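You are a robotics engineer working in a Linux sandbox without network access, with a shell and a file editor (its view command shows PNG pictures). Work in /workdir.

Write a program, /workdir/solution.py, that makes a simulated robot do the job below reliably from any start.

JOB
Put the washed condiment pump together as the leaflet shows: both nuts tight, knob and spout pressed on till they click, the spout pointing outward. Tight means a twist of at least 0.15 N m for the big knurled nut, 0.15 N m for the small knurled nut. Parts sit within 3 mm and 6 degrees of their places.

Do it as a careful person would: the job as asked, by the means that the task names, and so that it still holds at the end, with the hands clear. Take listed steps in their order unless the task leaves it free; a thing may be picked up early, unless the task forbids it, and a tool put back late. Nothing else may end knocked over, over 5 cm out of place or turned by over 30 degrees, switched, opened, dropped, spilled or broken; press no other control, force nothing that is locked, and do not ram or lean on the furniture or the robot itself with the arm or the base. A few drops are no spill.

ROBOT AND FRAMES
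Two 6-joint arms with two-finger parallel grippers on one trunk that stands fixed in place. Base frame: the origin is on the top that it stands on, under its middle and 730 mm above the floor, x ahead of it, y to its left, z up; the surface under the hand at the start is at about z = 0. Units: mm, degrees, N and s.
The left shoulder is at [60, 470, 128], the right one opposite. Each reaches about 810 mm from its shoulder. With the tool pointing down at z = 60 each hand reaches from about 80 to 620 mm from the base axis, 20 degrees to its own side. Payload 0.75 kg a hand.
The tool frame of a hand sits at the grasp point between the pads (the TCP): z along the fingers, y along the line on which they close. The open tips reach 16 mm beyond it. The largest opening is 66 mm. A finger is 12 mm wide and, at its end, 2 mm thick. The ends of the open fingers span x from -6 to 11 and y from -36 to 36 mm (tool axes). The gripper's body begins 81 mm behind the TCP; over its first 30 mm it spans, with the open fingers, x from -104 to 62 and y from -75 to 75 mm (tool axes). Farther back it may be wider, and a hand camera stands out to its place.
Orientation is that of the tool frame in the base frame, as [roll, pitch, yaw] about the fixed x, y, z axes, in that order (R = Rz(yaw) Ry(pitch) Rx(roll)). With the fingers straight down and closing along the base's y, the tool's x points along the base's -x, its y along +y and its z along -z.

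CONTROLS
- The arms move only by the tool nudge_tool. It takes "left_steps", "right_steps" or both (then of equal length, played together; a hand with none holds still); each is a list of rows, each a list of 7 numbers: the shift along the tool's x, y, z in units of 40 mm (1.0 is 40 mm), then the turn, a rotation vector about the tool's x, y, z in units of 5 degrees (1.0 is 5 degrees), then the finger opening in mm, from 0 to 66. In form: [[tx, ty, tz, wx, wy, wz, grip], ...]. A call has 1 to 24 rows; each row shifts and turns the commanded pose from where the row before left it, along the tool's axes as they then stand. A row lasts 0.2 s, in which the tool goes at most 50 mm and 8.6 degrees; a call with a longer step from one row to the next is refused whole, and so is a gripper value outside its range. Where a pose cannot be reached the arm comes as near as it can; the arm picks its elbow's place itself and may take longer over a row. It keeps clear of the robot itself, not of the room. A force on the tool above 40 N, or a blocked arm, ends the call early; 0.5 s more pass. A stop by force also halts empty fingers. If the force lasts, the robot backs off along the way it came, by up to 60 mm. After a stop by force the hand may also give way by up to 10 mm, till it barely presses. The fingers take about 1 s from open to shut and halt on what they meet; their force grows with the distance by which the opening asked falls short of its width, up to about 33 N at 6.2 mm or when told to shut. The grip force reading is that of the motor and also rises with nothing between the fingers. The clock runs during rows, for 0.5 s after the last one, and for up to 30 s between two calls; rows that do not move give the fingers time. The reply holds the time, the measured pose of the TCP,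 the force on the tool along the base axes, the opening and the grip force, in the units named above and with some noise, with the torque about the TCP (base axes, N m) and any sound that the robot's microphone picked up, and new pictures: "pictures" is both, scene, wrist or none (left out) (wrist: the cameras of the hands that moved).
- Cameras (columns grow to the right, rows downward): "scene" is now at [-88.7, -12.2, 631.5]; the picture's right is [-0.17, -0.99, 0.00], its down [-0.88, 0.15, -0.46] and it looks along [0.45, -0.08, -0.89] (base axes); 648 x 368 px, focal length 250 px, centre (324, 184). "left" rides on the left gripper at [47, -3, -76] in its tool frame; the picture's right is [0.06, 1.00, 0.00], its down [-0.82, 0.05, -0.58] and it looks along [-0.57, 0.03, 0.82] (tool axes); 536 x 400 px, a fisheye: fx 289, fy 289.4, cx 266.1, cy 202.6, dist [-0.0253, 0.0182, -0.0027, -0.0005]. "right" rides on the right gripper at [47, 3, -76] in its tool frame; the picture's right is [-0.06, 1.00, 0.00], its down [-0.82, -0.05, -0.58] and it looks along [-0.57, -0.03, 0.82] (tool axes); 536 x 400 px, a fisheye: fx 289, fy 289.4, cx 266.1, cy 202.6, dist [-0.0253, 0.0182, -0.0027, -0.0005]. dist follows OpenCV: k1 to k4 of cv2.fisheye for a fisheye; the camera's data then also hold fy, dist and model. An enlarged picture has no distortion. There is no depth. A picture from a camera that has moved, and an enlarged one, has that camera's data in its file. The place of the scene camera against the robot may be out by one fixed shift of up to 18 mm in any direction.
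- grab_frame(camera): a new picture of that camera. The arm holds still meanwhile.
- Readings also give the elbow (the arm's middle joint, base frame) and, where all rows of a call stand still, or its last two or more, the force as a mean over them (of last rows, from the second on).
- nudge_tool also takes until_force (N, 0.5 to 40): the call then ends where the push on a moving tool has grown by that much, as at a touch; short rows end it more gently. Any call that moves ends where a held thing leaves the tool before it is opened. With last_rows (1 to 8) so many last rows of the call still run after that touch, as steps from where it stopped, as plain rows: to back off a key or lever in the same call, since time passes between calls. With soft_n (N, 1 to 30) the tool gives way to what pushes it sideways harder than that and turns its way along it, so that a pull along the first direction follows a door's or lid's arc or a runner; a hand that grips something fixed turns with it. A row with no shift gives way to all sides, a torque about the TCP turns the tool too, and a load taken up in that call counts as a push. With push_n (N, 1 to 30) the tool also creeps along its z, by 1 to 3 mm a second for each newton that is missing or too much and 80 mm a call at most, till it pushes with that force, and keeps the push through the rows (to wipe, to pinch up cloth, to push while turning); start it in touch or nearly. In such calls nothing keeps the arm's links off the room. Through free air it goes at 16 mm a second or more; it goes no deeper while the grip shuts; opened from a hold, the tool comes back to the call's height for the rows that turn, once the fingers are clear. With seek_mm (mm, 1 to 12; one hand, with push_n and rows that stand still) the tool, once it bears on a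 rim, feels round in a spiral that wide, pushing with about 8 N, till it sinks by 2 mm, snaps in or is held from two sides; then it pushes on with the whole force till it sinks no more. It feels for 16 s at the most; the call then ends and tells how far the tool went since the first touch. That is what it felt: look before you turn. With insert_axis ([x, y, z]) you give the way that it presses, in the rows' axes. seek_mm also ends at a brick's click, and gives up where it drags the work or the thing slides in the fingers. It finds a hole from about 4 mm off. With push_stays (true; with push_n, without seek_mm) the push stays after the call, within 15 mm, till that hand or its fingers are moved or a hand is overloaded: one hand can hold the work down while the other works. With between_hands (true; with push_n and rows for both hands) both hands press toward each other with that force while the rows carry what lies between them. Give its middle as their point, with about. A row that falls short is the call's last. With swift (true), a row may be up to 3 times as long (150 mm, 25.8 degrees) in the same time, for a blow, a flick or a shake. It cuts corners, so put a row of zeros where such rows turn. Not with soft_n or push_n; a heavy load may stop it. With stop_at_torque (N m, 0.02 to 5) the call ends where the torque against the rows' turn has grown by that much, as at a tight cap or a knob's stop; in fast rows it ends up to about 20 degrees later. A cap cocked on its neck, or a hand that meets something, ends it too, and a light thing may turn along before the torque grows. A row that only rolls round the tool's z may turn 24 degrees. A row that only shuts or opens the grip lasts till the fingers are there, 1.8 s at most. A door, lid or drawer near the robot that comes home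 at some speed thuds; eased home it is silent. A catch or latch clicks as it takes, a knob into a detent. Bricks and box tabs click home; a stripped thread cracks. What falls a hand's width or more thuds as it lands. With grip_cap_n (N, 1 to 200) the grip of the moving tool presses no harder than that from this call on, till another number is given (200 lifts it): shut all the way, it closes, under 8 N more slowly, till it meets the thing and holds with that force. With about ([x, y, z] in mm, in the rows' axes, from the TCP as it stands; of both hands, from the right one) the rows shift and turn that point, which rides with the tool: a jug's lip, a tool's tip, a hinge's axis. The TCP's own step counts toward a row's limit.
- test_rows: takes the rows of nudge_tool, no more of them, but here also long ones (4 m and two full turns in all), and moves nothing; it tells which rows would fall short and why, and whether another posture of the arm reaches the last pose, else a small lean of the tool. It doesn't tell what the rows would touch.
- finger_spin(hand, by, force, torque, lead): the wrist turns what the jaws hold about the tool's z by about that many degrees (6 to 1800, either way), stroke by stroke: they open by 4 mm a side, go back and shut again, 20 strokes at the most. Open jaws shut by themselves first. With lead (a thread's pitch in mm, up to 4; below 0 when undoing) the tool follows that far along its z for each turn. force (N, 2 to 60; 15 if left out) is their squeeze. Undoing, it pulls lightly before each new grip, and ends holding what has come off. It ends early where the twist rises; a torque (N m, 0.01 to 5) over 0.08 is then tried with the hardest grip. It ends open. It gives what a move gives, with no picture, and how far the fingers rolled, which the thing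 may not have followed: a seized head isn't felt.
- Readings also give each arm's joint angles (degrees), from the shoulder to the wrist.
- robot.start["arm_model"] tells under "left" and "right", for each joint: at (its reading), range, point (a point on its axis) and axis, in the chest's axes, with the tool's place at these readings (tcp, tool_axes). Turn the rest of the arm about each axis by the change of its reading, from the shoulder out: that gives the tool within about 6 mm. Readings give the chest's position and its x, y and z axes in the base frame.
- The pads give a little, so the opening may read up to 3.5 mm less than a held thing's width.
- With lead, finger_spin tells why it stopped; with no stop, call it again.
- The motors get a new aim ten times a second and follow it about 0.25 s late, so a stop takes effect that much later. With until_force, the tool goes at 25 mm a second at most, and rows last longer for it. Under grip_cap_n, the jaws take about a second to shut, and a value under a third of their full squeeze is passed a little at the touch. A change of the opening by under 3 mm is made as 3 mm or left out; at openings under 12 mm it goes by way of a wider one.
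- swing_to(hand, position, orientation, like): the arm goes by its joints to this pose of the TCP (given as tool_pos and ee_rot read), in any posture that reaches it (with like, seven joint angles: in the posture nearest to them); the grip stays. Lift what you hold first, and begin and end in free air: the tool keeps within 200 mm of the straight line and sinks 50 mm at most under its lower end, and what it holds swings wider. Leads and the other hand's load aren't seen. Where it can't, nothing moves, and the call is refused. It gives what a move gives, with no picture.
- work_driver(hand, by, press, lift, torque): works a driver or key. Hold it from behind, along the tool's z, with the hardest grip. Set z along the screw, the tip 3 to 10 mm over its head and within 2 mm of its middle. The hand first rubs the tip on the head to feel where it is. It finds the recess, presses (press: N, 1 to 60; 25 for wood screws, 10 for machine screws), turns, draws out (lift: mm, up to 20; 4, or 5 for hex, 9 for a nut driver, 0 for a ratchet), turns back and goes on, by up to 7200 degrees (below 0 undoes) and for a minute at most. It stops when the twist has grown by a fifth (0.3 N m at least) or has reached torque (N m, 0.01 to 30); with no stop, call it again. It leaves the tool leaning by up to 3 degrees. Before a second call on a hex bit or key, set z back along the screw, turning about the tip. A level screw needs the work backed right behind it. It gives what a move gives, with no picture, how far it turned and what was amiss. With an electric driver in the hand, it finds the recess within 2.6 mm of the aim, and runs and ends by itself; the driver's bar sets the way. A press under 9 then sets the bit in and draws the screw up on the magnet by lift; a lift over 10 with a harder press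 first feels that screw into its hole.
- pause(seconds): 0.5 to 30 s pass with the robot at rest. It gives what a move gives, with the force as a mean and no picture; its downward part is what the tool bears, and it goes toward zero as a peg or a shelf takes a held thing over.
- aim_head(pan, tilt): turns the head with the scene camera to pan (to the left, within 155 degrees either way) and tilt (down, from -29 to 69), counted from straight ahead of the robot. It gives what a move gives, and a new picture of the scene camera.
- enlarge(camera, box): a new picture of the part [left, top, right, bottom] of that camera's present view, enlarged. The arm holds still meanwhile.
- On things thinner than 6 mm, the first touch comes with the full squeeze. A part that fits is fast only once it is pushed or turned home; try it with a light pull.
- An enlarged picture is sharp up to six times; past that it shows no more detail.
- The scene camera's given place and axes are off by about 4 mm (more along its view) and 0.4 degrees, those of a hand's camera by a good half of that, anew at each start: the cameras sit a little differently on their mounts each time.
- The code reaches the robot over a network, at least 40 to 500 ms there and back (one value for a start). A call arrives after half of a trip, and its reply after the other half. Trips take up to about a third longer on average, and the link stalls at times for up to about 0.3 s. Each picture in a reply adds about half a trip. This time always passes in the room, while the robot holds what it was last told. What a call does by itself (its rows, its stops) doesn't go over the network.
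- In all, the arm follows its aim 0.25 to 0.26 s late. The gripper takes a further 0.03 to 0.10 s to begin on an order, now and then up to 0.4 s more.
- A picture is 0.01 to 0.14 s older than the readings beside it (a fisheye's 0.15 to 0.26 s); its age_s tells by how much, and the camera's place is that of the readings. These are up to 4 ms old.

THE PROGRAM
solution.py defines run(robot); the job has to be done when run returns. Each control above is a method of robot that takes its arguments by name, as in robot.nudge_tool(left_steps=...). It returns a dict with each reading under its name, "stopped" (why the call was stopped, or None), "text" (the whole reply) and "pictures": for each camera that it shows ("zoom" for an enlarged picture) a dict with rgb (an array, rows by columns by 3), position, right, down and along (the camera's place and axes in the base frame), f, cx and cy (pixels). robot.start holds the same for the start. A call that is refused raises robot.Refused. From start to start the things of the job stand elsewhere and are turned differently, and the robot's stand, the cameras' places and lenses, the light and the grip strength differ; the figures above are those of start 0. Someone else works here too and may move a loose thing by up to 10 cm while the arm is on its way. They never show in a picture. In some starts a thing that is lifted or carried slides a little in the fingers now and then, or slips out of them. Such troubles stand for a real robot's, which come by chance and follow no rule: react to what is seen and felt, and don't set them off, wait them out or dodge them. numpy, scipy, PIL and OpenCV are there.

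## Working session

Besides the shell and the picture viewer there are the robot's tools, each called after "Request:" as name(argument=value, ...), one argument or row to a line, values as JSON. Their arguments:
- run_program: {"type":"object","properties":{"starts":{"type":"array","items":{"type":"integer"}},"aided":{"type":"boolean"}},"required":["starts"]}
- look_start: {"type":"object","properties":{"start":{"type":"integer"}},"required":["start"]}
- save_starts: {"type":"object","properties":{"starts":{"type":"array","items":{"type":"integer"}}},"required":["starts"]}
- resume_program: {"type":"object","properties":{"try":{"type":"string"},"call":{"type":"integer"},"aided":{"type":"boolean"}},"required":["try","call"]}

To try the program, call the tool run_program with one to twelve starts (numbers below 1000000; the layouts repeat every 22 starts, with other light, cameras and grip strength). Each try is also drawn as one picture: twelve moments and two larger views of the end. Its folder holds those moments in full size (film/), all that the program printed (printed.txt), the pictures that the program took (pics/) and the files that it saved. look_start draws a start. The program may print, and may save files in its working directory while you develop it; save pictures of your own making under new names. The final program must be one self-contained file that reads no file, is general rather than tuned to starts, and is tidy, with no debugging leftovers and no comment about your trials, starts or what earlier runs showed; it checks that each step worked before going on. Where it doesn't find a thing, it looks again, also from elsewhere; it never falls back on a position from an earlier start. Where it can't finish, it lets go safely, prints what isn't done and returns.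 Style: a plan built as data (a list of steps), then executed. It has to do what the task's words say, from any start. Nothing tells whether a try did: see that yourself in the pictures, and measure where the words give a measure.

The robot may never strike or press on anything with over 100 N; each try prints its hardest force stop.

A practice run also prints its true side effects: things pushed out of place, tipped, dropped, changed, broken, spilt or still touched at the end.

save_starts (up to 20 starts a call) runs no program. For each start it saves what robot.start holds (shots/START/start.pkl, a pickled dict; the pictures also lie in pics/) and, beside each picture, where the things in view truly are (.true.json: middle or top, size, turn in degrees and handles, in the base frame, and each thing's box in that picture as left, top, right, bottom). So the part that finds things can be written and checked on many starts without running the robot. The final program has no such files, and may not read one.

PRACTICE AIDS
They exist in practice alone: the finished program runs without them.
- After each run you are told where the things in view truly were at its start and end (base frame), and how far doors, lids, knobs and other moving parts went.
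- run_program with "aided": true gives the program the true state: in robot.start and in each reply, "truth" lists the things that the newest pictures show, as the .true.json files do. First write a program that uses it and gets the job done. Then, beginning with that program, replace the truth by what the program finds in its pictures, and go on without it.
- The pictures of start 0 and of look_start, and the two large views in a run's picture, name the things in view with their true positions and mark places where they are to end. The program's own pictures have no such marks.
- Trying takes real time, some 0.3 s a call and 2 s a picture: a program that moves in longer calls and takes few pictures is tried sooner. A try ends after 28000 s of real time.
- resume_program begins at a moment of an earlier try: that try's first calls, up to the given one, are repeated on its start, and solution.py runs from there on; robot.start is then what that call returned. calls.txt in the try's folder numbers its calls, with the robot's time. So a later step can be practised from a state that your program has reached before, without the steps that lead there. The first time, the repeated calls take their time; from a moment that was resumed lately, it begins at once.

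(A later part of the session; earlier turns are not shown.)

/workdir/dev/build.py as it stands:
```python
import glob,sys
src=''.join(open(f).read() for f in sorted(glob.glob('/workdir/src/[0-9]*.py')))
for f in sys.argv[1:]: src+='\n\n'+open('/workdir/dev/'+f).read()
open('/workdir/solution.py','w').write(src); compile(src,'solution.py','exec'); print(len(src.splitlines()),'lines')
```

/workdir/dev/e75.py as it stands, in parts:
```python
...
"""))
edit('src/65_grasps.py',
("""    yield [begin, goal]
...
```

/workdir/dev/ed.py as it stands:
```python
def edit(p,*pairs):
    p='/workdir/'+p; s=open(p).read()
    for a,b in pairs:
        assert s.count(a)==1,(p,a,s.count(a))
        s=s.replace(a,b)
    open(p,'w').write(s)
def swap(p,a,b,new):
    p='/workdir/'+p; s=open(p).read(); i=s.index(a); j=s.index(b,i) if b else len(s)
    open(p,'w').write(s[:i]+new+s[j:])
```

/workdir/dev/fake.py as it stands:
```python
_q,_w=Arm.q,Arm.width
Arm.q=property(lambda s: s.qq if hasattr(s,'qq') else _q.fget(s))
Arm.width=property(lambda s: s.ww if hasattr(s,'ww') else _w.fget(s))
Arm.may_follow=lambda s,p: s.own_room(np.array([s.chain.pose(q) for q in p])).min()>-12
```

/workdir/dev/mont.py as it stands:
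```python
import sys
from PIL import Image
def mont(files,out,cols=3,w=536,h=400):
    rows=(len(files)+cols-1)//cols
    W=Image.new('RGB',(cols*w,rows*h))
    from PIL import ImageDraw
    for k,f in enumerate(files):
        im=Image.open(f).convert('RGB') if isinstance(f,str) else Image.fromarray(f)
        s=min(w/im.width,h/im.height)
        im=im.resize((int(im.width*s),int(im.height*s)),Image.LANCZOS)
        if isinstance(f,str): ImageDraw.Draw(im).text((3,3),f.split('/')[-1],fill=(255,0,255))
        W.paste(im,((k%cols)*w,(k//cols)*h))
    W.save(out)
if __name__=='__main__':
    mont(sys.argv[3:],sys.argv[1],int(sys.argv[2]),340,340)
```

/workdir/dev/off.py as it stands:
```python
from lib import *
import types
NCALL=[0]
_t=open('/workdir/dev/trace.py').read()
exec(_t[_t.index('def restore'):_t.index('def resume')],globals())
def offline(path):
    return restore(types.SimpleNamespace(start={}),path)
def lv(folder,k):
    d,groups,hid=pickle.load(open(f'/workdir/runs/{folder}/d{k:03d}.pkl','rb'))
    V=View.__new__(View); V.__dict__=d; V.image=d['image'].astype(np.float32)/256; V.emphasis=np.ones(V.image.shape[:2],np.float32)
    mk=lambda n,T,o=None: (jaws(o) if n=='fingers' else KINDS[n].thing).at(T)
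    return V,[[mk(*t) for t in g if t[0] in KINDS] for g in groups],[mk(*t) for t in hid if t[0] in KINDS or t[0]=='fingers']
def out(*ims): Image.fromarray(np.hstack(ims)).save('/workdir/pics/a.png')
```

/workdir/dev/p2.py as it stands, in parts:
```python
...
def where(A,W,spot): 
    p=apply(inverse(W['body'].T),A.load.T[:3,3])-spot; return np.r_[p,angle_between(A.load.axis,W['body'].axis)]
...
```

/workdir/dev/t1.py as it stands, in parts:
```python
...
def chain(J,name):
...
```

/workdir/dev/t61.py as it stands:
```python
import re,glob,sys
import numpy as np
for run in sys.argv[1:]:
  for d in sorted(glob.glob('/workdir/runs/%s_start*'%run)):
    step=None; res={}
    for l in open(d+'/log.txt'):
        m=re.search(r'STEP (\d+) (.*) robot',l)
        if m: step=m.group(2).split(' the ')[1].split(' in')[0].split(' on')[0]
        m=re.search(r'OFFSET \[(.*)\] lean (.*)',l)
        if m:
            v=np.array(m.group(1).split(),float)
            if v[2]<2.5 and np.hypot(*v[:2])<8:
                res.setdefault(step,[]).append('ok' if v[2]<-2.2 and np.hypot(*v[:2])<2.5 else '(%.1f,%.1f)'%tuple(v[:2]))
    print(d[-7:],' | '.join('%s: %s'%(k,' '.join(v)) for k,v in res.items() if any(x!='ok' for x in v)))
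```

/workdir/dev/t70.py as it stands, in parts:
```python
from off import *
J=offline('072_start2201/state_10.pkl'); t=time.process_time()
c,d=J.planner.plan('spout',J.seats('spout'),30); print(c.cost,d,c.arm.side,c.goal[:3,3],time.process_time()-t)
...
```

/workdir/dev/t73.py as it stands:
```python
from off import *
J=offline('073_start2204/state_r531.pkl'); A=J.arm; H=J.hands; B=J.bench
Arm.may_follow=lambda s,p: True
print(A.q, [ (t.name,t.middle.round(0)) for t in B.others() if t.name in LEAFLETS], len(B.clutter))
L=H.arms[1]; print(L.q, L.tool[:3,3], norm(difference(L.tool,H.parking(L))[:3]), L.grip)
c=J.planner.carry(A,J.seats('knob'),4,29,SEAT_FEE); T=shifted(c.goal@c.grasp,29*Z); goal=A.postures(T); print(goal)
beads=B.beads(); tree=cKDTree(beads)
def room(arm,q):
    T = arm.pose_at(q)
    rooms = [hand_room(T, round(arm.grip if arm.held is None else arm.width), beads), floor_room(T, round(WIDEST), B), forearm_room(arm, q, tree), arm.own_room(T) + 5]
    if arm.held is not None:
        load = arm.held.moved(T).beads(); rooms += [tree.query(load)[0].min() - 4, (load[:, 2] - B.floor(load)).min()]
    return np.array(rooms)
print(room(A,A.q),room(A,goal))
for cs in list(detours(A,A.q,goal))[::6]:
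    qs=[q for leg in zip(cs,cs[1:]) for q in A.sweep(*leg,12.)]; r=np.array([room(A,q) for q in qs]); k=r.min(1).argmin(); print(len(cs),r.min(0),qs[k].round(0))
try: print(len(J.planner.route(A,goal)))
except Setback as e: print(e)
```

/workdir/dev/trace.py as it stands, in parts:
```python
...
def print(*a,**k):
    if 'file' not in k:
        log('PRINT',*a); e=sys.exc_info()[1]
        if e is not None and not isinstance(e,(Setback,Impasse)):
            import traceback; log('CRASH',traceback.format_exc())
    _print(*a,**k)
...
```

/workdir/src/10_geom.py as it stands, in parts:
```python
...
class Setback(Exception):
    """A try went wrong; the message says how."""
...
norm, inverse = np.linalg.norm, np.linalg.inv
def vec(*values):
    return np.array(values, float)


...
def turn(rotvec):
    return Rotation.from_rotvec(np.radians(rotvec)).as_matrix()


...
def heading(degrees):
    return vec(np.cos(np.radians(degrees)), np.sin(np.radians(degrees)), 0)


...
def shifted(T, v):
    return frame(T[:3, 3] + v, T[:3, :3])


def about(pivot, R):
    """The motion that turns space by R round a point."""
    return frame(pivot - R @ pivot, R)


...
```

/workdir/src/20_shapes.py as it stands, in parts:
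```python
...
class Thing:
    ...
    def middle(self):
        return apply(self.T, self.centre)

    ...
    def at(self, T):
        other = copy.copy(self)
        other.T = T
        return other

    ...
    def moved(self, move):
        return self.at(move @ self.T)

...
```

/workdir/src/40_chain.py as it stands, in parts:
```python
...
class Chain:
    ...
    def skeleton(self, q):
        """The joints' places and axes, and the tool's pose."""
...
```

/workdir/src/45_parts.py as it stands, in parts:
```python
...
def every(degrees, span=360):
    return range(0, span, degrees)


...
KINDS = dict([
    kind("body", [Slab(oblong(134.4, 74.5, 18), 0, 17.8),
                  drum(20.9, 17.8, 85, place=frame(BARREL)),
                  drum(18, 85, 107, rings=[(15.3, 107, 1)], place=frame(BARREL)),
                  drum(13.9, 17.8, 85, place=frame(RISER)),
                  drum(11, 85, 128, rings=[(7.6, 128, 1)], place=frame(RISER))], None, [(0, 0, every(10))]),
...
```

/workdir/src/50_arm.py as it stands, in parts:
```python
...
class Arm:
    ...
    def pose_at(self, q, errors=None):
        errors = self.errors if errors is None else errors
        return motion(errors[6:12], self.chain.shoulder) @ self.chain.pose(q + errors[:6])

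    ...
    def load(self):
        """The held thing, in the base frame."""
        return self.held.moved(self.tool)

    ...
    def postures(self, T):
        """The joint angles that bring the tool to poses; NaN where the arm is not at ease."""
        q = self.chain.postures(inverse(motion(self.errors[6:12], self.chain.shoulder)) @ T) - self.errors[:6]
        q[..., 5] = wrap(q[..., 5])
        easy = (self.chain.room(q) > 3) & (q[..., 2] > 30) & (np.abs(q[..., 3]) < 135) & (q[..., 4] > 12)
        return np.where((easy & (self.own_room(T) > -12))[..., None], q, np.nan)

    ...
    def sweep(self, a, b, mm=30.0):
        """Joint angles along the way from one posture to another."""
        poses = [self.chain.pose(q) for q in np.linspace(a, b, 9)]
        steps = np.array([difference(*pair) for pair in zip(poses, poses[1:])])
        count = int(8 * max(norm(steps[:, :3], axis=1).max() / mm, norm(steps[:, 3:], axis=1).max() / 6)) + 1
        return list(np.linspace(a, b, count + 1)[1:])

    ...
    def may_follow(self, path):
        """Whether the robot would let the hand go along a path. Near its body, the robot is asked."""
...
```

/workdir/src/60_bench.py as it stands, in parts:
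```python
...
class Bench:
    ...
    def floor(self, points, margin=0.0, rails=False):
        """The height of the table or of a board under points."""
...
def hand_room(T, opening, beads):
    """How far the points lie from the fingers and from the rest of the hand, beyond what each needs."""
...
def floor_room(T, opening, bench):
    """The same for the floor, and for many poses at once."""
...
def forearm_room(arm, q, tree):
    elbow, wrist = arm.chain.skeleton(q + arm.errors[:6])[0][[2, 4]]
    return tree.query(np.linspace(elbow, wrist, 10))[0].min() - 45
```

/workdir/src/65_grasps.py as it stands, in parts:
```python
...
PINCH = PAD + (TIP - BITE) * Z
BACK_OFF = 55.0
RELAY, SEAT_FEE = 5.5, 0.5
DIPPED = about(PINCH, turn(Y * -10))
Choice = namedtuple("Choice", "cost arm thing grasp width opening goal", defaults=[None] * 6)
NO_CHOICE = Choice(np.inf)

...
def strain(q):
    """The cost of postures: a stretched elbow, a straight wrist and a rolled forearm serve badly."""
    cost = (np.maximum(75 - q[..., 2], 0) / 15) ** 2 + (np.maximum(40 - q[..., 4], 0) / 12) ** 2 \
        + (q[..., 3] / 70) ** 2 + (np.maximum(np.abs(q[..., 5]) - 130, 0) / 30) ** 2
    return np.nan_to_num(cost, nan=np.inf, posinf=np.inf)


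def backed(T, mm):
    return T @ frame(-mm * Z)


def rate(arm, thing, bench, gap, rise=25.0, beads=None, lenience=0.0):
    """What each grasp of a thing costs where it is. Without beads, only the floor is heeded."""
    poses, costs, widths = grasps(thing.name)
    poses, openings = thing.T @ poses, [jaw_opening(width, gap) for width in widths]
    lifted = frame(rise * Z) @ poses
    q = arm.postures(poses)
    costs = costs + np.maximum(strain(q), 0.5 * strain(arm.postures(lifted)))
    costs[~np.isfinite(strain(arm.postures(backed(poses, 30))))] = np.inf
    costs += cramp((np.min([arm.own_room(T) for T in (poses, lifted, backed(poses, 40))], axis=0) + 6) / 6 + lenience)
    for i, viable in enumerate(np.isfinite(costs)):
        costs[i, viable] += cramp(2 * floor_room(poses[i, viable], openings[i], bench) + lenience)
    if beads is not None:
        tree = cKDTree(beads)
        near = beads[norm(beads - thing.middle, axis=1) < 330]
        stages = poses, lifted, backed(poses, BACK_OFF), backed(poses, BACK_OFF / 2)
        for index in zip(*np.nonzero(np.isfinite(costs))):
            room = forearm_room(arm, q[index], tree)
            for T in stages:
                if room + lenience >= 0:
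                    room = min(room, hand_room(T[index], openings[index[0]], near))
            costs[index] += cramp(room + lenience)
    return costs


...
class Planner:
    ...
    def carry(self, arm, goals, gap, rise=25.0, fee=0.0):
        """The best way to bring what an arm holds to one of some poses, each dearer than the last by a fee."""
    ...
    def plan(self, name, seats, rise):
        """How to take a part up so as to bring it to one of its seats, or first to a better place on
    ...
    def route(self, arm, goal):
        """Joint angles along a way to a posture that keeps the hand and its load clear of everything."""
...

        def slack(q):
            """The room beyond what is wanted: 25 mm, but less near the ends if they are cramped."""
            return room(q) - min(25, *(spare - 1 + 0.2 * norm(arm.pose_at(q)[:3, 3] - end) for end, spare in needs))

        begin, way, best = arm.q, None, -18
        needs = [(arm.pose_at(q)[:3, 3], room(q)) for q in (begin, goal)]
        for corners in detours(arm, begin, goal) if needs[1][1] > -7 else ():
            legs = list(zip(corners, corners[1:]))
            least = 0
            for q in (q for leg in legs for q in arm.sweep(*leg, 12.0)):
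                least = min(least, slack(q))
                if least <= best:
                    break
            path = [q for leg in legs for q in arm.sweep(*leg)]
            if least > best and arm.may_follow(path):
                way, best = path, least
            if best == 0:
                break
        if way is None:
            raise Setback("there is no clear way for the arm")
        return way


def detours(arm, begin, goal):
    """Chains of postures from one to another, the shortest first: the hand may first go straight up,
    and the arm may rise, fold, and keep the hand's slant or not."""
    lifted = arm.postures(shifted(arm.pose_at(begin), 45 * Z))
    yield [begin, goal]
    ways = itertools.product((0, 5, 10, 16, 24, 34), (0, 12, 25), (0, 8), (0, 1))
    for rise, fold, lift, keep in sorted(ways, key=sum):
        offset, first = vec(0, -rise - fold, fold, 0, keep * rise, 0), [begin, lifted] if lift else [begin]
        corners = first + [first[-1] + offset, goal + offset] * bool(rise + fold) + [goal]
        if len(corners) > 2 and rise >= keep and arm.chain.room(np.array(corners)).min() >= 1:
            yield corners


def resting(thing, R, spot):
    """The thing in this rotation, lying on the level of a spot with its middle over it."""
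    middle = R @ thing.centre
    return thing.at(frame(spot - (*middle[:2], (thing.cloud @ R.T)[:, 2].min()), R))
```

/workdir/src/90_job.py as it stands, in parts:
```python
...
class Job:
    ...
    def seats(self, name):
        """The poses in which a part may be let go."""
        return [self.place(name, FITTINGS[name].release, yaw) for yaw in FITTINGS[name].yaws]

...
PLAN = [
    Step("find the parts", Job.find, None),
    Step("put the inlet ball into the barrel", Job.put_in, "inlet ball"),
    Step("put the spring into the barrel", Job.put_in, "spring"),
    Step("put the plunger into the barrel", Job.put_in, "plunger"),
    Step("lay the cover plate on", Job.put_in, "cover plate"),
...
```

```bash
cd /workdir; cp src/65_grasps.py /tmp/65_old.py; cat > /tmp/e4.py <<'E'
import sys; sys.path.insert(0,'/workdir/dev')
from ed import edit, swap
swap('src/65_grasps.py','''        def slack(q):
            """The room beyond''','''def resting(thing, R, spot):''','''        def slack(q):
            """The room beyond what is wanted: 25 mm, but less near the ends if they are cramped. Room
            that the hand needs counts for more than room to spare."""
            wanted = min(25, *(spare - 1 + 0.2 * norm(arm.pose_at(q)[:3, 3] - end) for end, spare in needs))
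            return np.diff(np.interp((wanted, room(q)), (-100, 0, 100), (-200, 0, 60)))[0]

        def escape(q):
            """Postures that lead from one up into the open, by the roomiest steps."""
            path = [q]
            for _ in range(5):
                steps = arm.postures(np.array([shifted(arm.pose_at(path[-1]), step) for step in ESCAPES]))
                path.append(max([path[-1], *steps[(np.abs(steps - path[-1]) < 25).all(1)]], key=room))
            return path

        def ways():
            yield from detours(arm, [begin], [goal])
            yield from detours(arm, escape(begin), escape(goal)[::-1])

        begin, way, best = arm.q, None, -18
        needs = [(arm.pose_at(q)[:3, 3], room(q)) for q in (begin, goal)]
        for corners in ways() if needs[1][1] > -7 else ():
            legs = list(zip(corners, corners[1:]))
            least = 0
            for q in (q for leg in legs for q in arm.sweep(*leg, 12.0)):
                least = min(least, slack(q))
                if least <= best:
                    break
            path = [q for leg in legs for q in arm.sweep(*leg)]
            if least > best and arm.may_follow(path):
                way, best = path, least
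            if best == 0:
                break
        if way is None:
            raise Setback("there is no clear way for the arm")
        return way


def detours(arm, first, last):
    """Chains of postures that join two others, the shortest first: the hand may first go straight up,
    and the arm may rise, fold, and keep the hand's slant or not."""
    lifted = arm.postures(shifted(arm.pose_at(first[-1]), 45 * Z))
    yield first + last
    ways = itertools.product((0, 5, 10, 16, 24, 34), (0, 12, 25), (0, 8), (0, 1))
    for rise, fold, lift, keep in sorted(ways, key=sum):
        offset, start = vec(0, -rise - fold, fold, 0, keep * rise, 0), first + [lifted] * bool(lift)
        corners = start + [start[-1] + offset, last[0] + offset] * bool(rise + fold) + last
        if rise + fold + lift and rise >= keep and arm.chain.room(np.array(corners)).min() >= 1:
            yield corners


''')
edit('src/65_grasps.py',('''DIPPED = about(PINCH, turn(Y * -10))
''','''DIPPED = about(PINCH, turn(Y * -10))
ESCAPES = [20 * Z] + [8 * Z + 18 * heading(yaw) for yaw in every(45)]
'''))
E
python /tmp/e4.py; cd dev; cat > t74.py <<'E'
from off import *
exec(open('fake.py').read())
STEP={s.part:k for k,s in reversed(list(enumerate(PLAN)))}
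old={**globals()}; exec(open('/tmp/65_old.py').read(),old)
cases=[c for f in sys.argv[1:] for c in pickle.load(open(f,'rb'))]
def rooms(J,A,path):
    beads=J.bench.beads(); tree=cKDTree(beads); o=[]
    for q in path:
        T=A.pose_at(q); r=[hand_room(T, round(A.grip if A.held is None else A.width), beads), floor_room(T, 66, J.bench), forearm_room(A, q, tree)]
        if A.held is not None: l=A.held.moved(T).beads(); r+=[tree.query(l)[0].min()-4,(l[:,2]-J.bench.floor(l)).min()]
        o.append(min(r))
    return np.array(o)
n=0;tt=[0,0]
for run,name,T,i,held,grip,a,b in cases:
    J=offline(f'{run}/state_{STEP[name]}.pkl'); A=J.hands.arms[i]; t=J.bench.things[name]=KINDS[name].thing.at(T); A.qq=a; A.grip=A.ww=grip
    if held is not None: A.held=J.bench.things.pop(name).at(held)
    res=[]
    for k,P in enumerate((old['Planner'],Planner)):
        t0=time.process_time()
        try: p=P.route(J.planner,A,b); r=rooms(J,A,[q for l in zip([a]+p,p) for q in A.sweep(*l,8.)]); res.append((r.min(),len(p)))
        except Setback: res.append((-99,0))
        tt[k]+=time.process_time()-t0
    e=rooms(J,A,[a,b])
    if min(r[0] for r in res)<min(e.min()-2,10): print(run,name,t.middle.round(0),'held' if held is not None else 'free',i,'ends',e.round(0),'old %.0f %d new %.0f %d'%(*res[0],*res[1]),flush=True)
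print(len(cases),tt)
E
export OMP_NUM_THREADS=1 OPENBLAS_NUM_THREADS=1; (python t74.py routes_1.pkl > /tmp/m1.txt 2>&1 &) ; timeout 550 python t74.py routes_2.pkl; sleep 15; cat /tmp/m1.txt; python t73.py | tail -1
```

```text
072_start2217 outlet ball [ 147. -110.    7.] free 0 ends [ 7. 28.] old 5 21 new 6 22
120 [78.99781918600011, 103.45993044899997]
072_start2217 outlet ball [ 111. -171.    7.] free 0 ends [ 7. 57.] old 5 21 new 6 24
072_start2214 outlet ball [ 451. -513.    7.] free 0 ends [ 6. 58.] old 3 19 new 6 25
[ 13.31  35.58  60.77 329.36  50.85  23.41] [ 32.47 207.59 208.74 188.67  17.26 195.16]Traceback (most recent call last):
  File "/workdir/dev/t73.py", line 15, in <module>
    for cs in list(detours(A,A.q,goal))[::6]:
              ~~~~^^^^^^^^^^^^^^^^^^^^^
  File "/workdir/src/65_grasps.py", line 300, in detours
    offset, start = vec(0, -rise - fold, fold, 0, keep * rise, 0), first + [lifted] * bool(lift)
                                                                   ~~~~~~^~~~~~~~~~~~~~~~~~~~~~~
ValueError: operands could not be broadcast together with shapes (6,) (0,) 
```

```bash
cd /workdir/dev; cat /tmp/m1.txt; export OMP_NUM_THREADS=1 OPENBLAS_NUM_THREADS=1; cat > t75.py <<'E'
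src=open('t74.py').read(); exec(src[:src.index('n=0;')])
J=offline('073_start2204/state_r531.pkl'); A=J.arm
c=J.planner.carry(A,J.seats('knob'),4,29,SEAT_FEE); goal=A.postures(shifted(c.goal@c.grasp,29*Z))
t=time.process_time(); p=J.planner.route(A,goal); print(rooms(J,A,p).round(0),time.process_time()-t); print(np.array([A.pose_at(q)[:3,3] for q in p[:8]]).round(0))
J=offline('072_start2201/state_10.pkl'); c,d=J.planner.plan('spout',J.seats('spout'),30); A=c.arm; A.qq=vec(-34,-13,107,-19,85,-92); A.grip=c.opening
G=c.thing.T@c.grasp; print(A.postures(G))
for mm in (55,40,30,0):
    g=A.postures(backed(G,mm)); print(mm,g,rooms(J,A,[g]) if np.isfinite(g).all() else None)
    try: p=J.planner.route(A,g); print(rooms(J,A,p).round(0))
    except Exception as e: print(e)
E
python t75.py; awk '/STEP 10/,/STEP 11/' ../runs/073_start2223/log.txt | grep "PLAN\|SETB\|PRINT\|go " | cut -c1-200
```

```text
072_start2217 outlet ball [ 111. -171.    7.] free 0 ends [ 7. 57.] old 5 21 new 6 24
072_start2214 outlet ball [ 451. -513.    7.] free 0 ends [ 6. 58.] old 3 19 new 6 25
128 [86.17189334700002, 113.512372047]
[24. 32. 43. 55. 63. 83. 88. 93. 76. 62. 53. 48. 47. 49. 64. 78. 93. 93. 93. 93. 93. 93. 93. 93. 93. 93. 93. 93. 93. 93. 93. 93. 93. 93. 93. 93. 93. 93. 77. 57. 37. 17.] 2.186963173
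[[ 559. -465.   63.]
 [ 559. -483.   71.]
 [ 559. -501.   79.]
 [ 559. -519.   87.]
 [ 559. -537.   95.]
 [ 560. -537.  124.]
 [ 559. -536.  153.]
 [ 557. -536.  182.]]
[-21.8   55.78  56.61 -57.92  86.6  113.69]
55 [-17.11  55.78  50.9  -56.35  93.42 111.29] [-21.67]
there is no clear way for the arm
40 [-18.37  55.59  52.8  -56.7   91.47 112.07] [-11.38]
there is no clear way for the arm
30 [-19.22  55.55  53.92 -56.97  90.2  112.53] [-4.53]
[93. 93. 93. 93. 93. 93. 93. 93. 93. 93. 93. 93. 93. 93. 93. 93. 93. 93. 93. 88. 73. 58. 41. 24. 20. 21. 18. 13.  9.  3. -1. -5.]
0 [-21.8   55.78  56.61 -57.92  86.6  113.69] [-0.24]
[93. 93. 93. 93. 93. 93. 93. 93. 93. 93. 93. 93. 93. 93. 93. 93. 93. 93. 93. 93. 93. 93. 93. 93. 93. 93. 93. 93. 93. 93. 93. 62. 54. 54. 51. 45. 34. 24. 18. 13.  4. -0.]
[351 1137s] PLAN spout relay left cost 30.7 open 45 tilt -120.0 [-22.  55.  57. -58.  87. 113.] [ -76.   39.   77.  -33.   53. -103.] [458. 120.  19.] [115. -88.  14.]
[352 1167s] go right [ -3. -15.  94.   0. 102.  -2.] miss [-0.82 -0.45  1.67  0.07 -0.26  0.31] lag [-0.01 -0.55 -0.45  0.04 -0.06  0.11]
[353 1171s] go left [-50.   3.  75.   0. 103. -49.] miss [-1.37  0.8  -2.08  0.52  0.34 -0.25] lag [ 0.05 -0.51 -0.64 -0.03  0.01 -0.06]
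[355 1179s] go left [-52.  17.  64.   1. 100.  28.] miss [ 2.23  0.1  -2.27  0.4   0.16  0.26] lag [-0.02 -0.73 -0.5  -0.08 -0.08 -0.04]
[357 1184s] go left [-67.  31.  46.  16. 104.  87.] miss [-1.4  -1.92 -2.8   0.27  0.08 -0.32] lag [ 0.08 -0.89 -0.46 -0.1  -0.07 -0.07]
[360 1195s] go left [-34. -13. 105. -19.  86. -92.] miss [-0.17  0.71  1.88 -0.21 -0.43  0.09] lag [ 0.06 -0.72 -0.47 -0.12 -0.03 -0.06]
[361 1197s] SETBACK in move there is no clear way for the arm
[361 1197s] PRINT put the spout on the riser: there is no clear way for the arm
[363 1253s] PLAN spout relay left cost 31.6 open 45 tilt 140.0 [-27.  54.  49. -38.  87. -73.] [-72.  37.  91. -68.  44. 115.] [458. 120.  19.] [115. -88.  14.]
[364 1285s] go left [-23.  55.  40. -37.  97. -76.] miss [-0.57  1.4  -2.58  0.38  0.2  -0.26] lag [ 0.05 -0.81 -0.47 -0.25 -0.13 -0.12]
[382 1328s] go left [-72.  34.  91. -67.  45. 112.] miss [ 0.52 -1.91  6.48 -0.67 -0.1   0.16] lag [ 0.09 -1.23 -0.58 -0.33  0.18 -0.15]
[392 1354s] PLAN spout direct right cost 10.2 open 45 tilt 60.0 [ 97.  10. 126. -47.  40. -92.] [  40.   31.   82.   29.  121. -148.] [ 119. -120.   11.] [ 249. -194.  118.]
[394 1370s] go left [  2. -17.  95.  -0. 101.   3.] miss [-2.04 -2.41  4.87 -0.38 -0.97 -0.31] lag [ 0.12 -0.76 -0.54 -0.26  0.08  0.13]
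[401 1381s] go right [102.   2. 126. -39.  49. -98.] miss [-1.04 -0.31 -0.61 -0.24  0.2  -0.1 ] lag [-0.04 -0.6  -0.39 -0.13 -0.12  0.19]
[422 1432s] go right [  31.   12.  106.   48.   99. -128.] miss [-0.99 -1.15 -2.17 -0.6  -0.31  0.12] lag [-0.13 -0.72 -0.54  0.02  0.02 -0.04]
```

```bash
cd /workdir/dev; export OMP_NUM_THREADS=1 OPENBLAS_NUM_THREADS=1; cat >> t75.py <<'E'
for mm in (55,40,30,0):
    T=backed(G,mm); g=A.postures(T); b=J.bench.beads('spout'); print(mm,hand_room(T,c.opening,b),hand_room(T,c.opening,J.bench.beads()),floor_room(T,66,J.bench),forearm_room(A,g,cKDTree(b)),A.chain.skeleton(g)[0][[2,4]].round(0).tolist(),T[:3,3].round(0))
E
python t75.py | tail -4
```

```text
55 3.202452107506133 3.202452107506133 33.58065599782497 -21.672457958062694 [[329.0, 387.0, 248.0], [604.0, 303.0, 161.0]] [514. 157.  59.]
40 8.914415668115396 8.914415668115396 25.88995026975571 -11.377266902749255 [[327.0, 381.0, 248.0], [597.0, 292.0, 154.0]] [507. 146.  51.]
30 12.41750931354727 10.255375798317424 20.762813117709534 -4.526815512932728 [[325.0, 377.0, 249.0], [593.0, 284.0, 149.0]] [502. 138.  46.]
0 23.84143643476574 -0.24067018957637032 5.381401661571008 15.76961677982301 [[321.0, 365.0, 248.0], [579.0, 262.0, 133.0]] [489. 116.  31.]
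```

```bash
cd /workdir; python - <<'E'
import sys; sys.path.insert(0,'/workdir/dev')
from ed import edit
edit('src/65_grasps.py',
('''    q = arm.postures(poses)
    costs = costs + np.maximum(strain(q), 0.5 * strain(arm.postures(lifted)))
    costs[~np.isfinite(strain(arm.postures(backed(poses, 30))))] = np.inf
''','''    q, back, far_back = (arm.postures(backed(poses, mm)) for mm in (0, 30, BACK_OFF))
    costs = costs + np.maximum(strain(q), 0.5 * strain(arm.postures(lifted)))
    costs[np.isnan(back[..., 0])] = np.inf
'''),
('''        for index in zip(*np.nonzero(np.isfinite(costs))):
            room = forearm_room(arm, q[index], tree)
''','''        back = np.where(np.isnan(far_back), back, far_back)
        for index in zip(*np.nonzero(np.isfinite(costs))):
            room = min(forearm_room(arm, posture[index], tree) for posture in (q, back))
'''))
E
for x in "2223 5" "2231 3" "2205 14"; do set -- $x; grep -v "TEXT\|inch miss" runs/073_start$1/log.txt | awk "/STEP $2 /,/STEP $(($2+1)) /" | grep -B9 -A12 PRINT | cut -c1-200; echo; done
```

```text
[151 544s] PLAN small nut direct right cost 1.8 open 49 tilt -0.0 [ 74.  -6. 141.   0.  46. -30.] [ 55.   0. 111.   0.  71.  89.] [ 124. -242.    7.] [ 251. -192.  101.]
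[152 551s] go right [ 74. -14. 136.   0.  59. -30.] miss [-0.25  1.06  1.34  0.19 -0.01 -0.18] lag [-0.04 -0.78 -0.29  0.16 -0.18 -0.09]
[153 552s]   cal 0.67 254 [0.17 1.   0.09 0.01 0.02 0.17] 
[154 554s]   close_look small nut 0.63 [-0.19 -0.65  0.05  0.01 -0.11  0.  ] d062_close_look_small_nut.jpg
[154 554s] FIND ['small nut'] 0.3 0s -> small nut [ 124. -242.    7.] tilt 0 a0.57 d063_find.jpg
[155 556s]   close_look small nut 0.58 [-0.13  0.04  0.09  0.02 -0.09 -0.  ] d064_close_look_small_nut.jpg
[156 558s]     glide miss [-0.06 -0.61  0.6   0.06  0.14 -0.06] F [-0.8 -2.5 -2.9]
[157 560s]   cal 0.66 232 [0.   0.12 0.11 0.04 0.05 0.13] 
[158 561s]   close_look small nut 0.33 [ 0.01 -0.1  -0.03  0.03  0.03  0.  ] d065_close_look_small_nut.jpg
[158 561s] PRINT put the small nut on the riser: the small nut is not where it was
[159 562s]     grip 49 49.0 0.1
[160 564s] WITHDRAWN right None
[161 566s] go right [ 72. -25. 117.   1.  87. -16.] miss [-1.18  0.25  0.56  0.45  0.03 -0.14] lag [-0.06 -0.38 -0.37  0.05 -0.08 -0.17]
[162 568s]   cal 0.79 639 [-0.42 -0.5  -0.35  0.21 -0.05  0.17] 
[162 569s] FIND ['small nut'] 0.5 1s -> small nut [ 124. -242.    7.] tilt 0 a0.77 d066_find.jpg
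[162 572s] PLAN small nut direct right cost 2.2 open 49 tilt -0.0 [ 73.  -6. 141.   0.  46.  14.] [ 55.   0. 111.   0.  70.  89.] [ 124. -242.    7.] [ 251. -192.  101.]
[163 576s] go right [ 73. -14. 136.   0.  60.  14.] miss [ 0.99 -0.63 -0.58 -0.41  0.09  0.35] lag [ 0.04 -0.5  -0.32  0.06 -0.19  0.06]
[164 579s]   cal 0.71 656 [-0.43 -0.23 -0.69  0.25  0.04  0.17] 
[165 580s]   close_look small nut 0.75 [ 0.6   0.   -0.    0.08 -0.05  0.  ] d067_close_look_small_nut.jpg
[166 582s]     glide miss [-0.25 -0.07 -1.45 -0.36  0.27  0.03] F [ 0.7  3.7 -2. ]
[167 584s]   cal 0.70 476 [ 0.45 -0.14 -0.38  0.12  0.1   0.24] 
[168 586s]   close_look small nut 0.73 [-0.16  0.06  0.01 -0.04 -0.04 -0.01] d068_close_look_small_nut.jpg

[89 443s]   close_look plunger 0.55 [ 0.88 -0.27 -0.97  1.17  0.05  0.53] d027_close_look_plunger.jpg
[89 444s] FIND ['plunger'] 0.3 1s ->  d028_find.jpg
[90 448s]     glide miss [-0.09 -0.71 -1.89  0.02  0.07 -0.14] F [ 2.7 -1.1 -0.5]
[91 451s]   cal 0.54 318 [-0.3  -0.18 -0.5   0.04 -0.06 -0.05] d029_cal.jpg
[92 453s]   close_look plunger 0.55 [ 0.13 -0.03 -0.04  0.3  -0.01  0.09] d030_close_look_plunger.jpg
[93 455s]     glide miss [-1.37  0.76 -1.04  0.17  0.4  -0.17] F [-1.7  0.8  0.8]
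[97 463s]     grip 0 10.8 33.1
[98 465s]     glide miss [ 0.55  0.37 -3.99  0.19  0.01  0.16] F [ 0.1 -0.1 -0.9]
[99 467s]   see_load plunger 0.46 [-1.95  0.3   1.28 -0.63 -0.49 -1.51] d031_see_load_plunger.jpg
[99 468s] PRINT put the plunger into the barrel: the plunger has shifted in the fingers
[100 471s]     grip 36.0 36.0 0.0
[100 471s] WITHDRAWN right None
[102 474s]     glide miss [ 0.6  -0.01 -0.25  0.08 -0.12  0.18] F [-3.9  0.9 -1.7]
[102 474s] WITHDRAWN left plunger
[107 494s] go left [-82.  34.  82.   3.  94.   9.] miss [-1.33 -0.88 -1.11 -0.07  0.11  0.03] lag [-0.15 -0.99 -0.45 -0.05 -0.06  0.03]
[108 496s]   cal 0.62 119 [ 0.39 -2.   -1.33 -0.02  0.32  0.15] 
[110 499s]     glide miss [-1.18 -1.13 -1.41 -0.14  0.06 -0.2 ] F [ 1.  -2.8 -0.8]
[112 501s]     glide miss [-0.77  0.54  0.76 -0.08 -0.06 -0.28] F [-1.1  6.  -1. ]
[113 504s]     grip 23 22.6 0.1
[116 507s] SET ASIDE
[116 523s] PLAN plunger direct right cost 11.6 open 27 tilt -90.0 [ 83.  40.  69.  -1.  67. -11.] [20. 35. 94. 93. 85. 47.] [119.  91.  14.] [ 439. -109.   79.]
[120 537s] go left [  2. -15.  95.  -1. 101.   4.] miss [-1.66 -0.79  3.71  0.04 -0.65 -0.15] lag [-0.04 -0.75 -0.35  0.02 -0.03 -0.01]

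[414 1364s] STEP 14 put the second collar on the rod robot 724 s cpu 158 MB 351
[414 1369s] PLAN second collar direct right cost 4.1 open 40 tilt -0.0 [ 30. -24. 157.   2.  47. -31.] [ 39.  14.  87.   2.  79. -93.] [ 190. -393.    8.] [ 386. -196.  131.]
[418 1376s] go right [ 30. -34. 150.   2.  64. -31.] miss [ 1.96  2.06  3.82  0.39 -0.88  0.17] lag [-0.19 -0.63 -0.41  0.18  0.1  -0.14]
[419 1378s]   cal 0.72 602 [ 0.85  0.54  0.69  0.03 -0.05  0.1 ] 
[420 1383s]   close_look second collar 0.90 [-1.14 -0.66 -0.11  0.05 -0.03  0.  ] d144_close_look_second_collar.jpg
[421 1383s] FALLS SHORT [ 30. -27. 156.   2.  52. -31.] 7
[421 1383s] SETBACK in glide the hand would come too near the robot's body
[421 1383s] PRINT put the second collar on the rod: the hand would come too near the robot's body
[422 1384s]     grip 40 39.7 0.0
[422 1384s] WITHDRAWN right None
[422 1385s] PLAN second collar direct right cost 4.3 open 40 tilt -10.0 [ 26. -16. 151.   4.  55.   8.] [  44.   10.   92.   -8.   73. -116.] [ 188. -393.    7.] [ 386. -196.  131.]
[425 1389s] go right [ 26. -23. 144.   4.  69.   8.] miss [-0.5  -0.43  0.74  0.    0.06  0.25] lag [-0.18 -0.55 -0.4   0.19 -0.   -0.03]
[426 1391s]   cal 0.88 260 [-0.66 -0.68  1.13  0.11 -0.18  0.24] 
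[427 1393s]   close_look second collar 0.94 [ 0.44  0.47 -0.01 -0.07 -0.12 -0.02] d145_close_look_second_collar.jpg
[429 1395s]     glide miss [-0.42  0.57  0.45  0.28  0.18 -0.15] F [ 2.9  1.5 -1.7]
[430 1396s]   cal 0.91 151 [-0.64 -0.36  0.06  0.2  -0.25  0.13] 
[431 1398s]   close_look second collar 0.89 [ 0.15  0.   -0.02 -0.05  0.04 -0.01] d146_close_look_second_collar.jpg
[433 1399s]     glide miss [-0.02  0.03 -0.61 -0.27 -0.01 -0.16] F [ 0.9  1.  -2.4]
[436 1402s]     grip 0 22.6 33.1
[438 1405s]     glide miss [ 1.3   1.01  1.44  0.22 -0.61 -0.29] F [1.2 1.1 0.8]
```

```bash
cd /workdir; python dev/mont.py pics/a.png 4 runs/073_start2223/d06[258]_*.jpg runs/073_start2231/d0{26,27,30,31,32}_*.jpg; python dev/t61.py 073
```

```text
art2200 big nut: ok (0.4,1.2) ok | spout: (1.5,-0.9) ok
art2204 big nut: ok (0.5,1.7) (-0.2,1.1) ok
art2205 
art2208 
art2211 cover plate: (1.4,-0.4) ok ok | spout: (0.9,-1.2) ok
art2212 cover plate: (0.9,0.1) ok ok
art2215 
art2223 
art2228 
art2231 
```

View /workdir/pics/a.png

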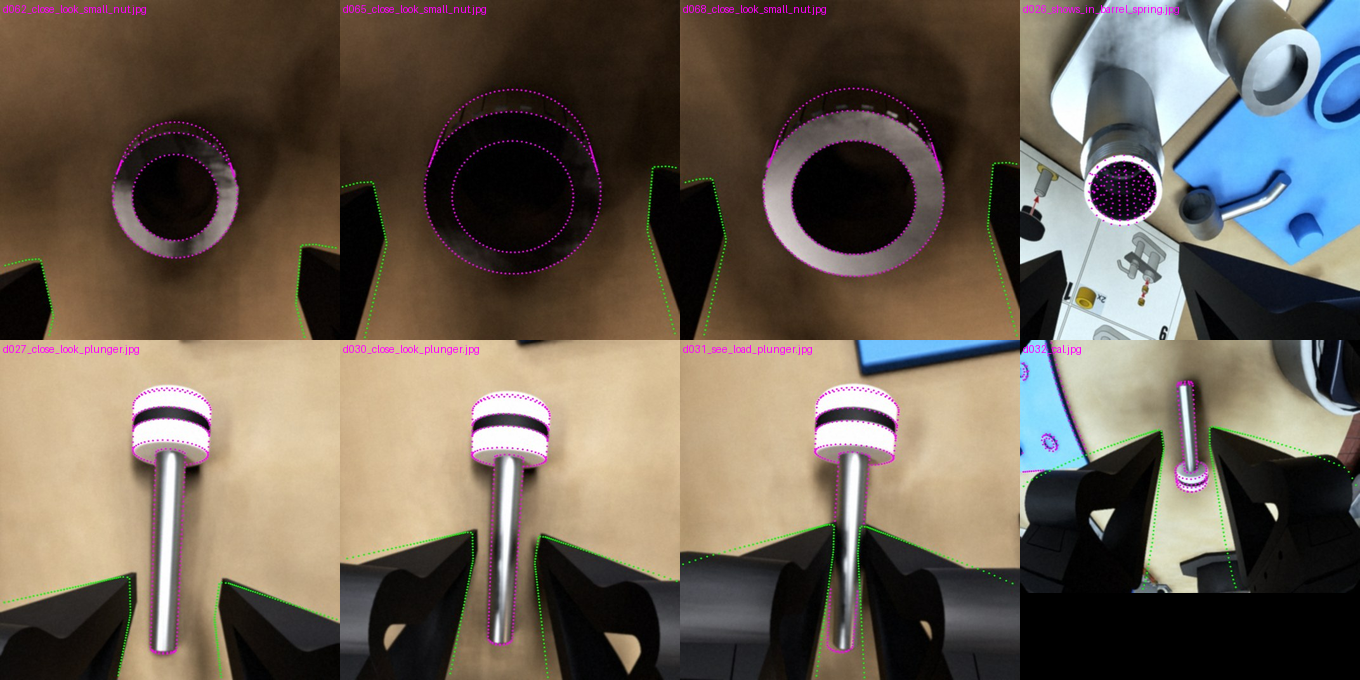

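```bash
cd /workdir; python dev/build.py dbg.py trace.py; python -c "import ast;ast.parse(open('solution.py').read())"
```

```text
2724 lines
```

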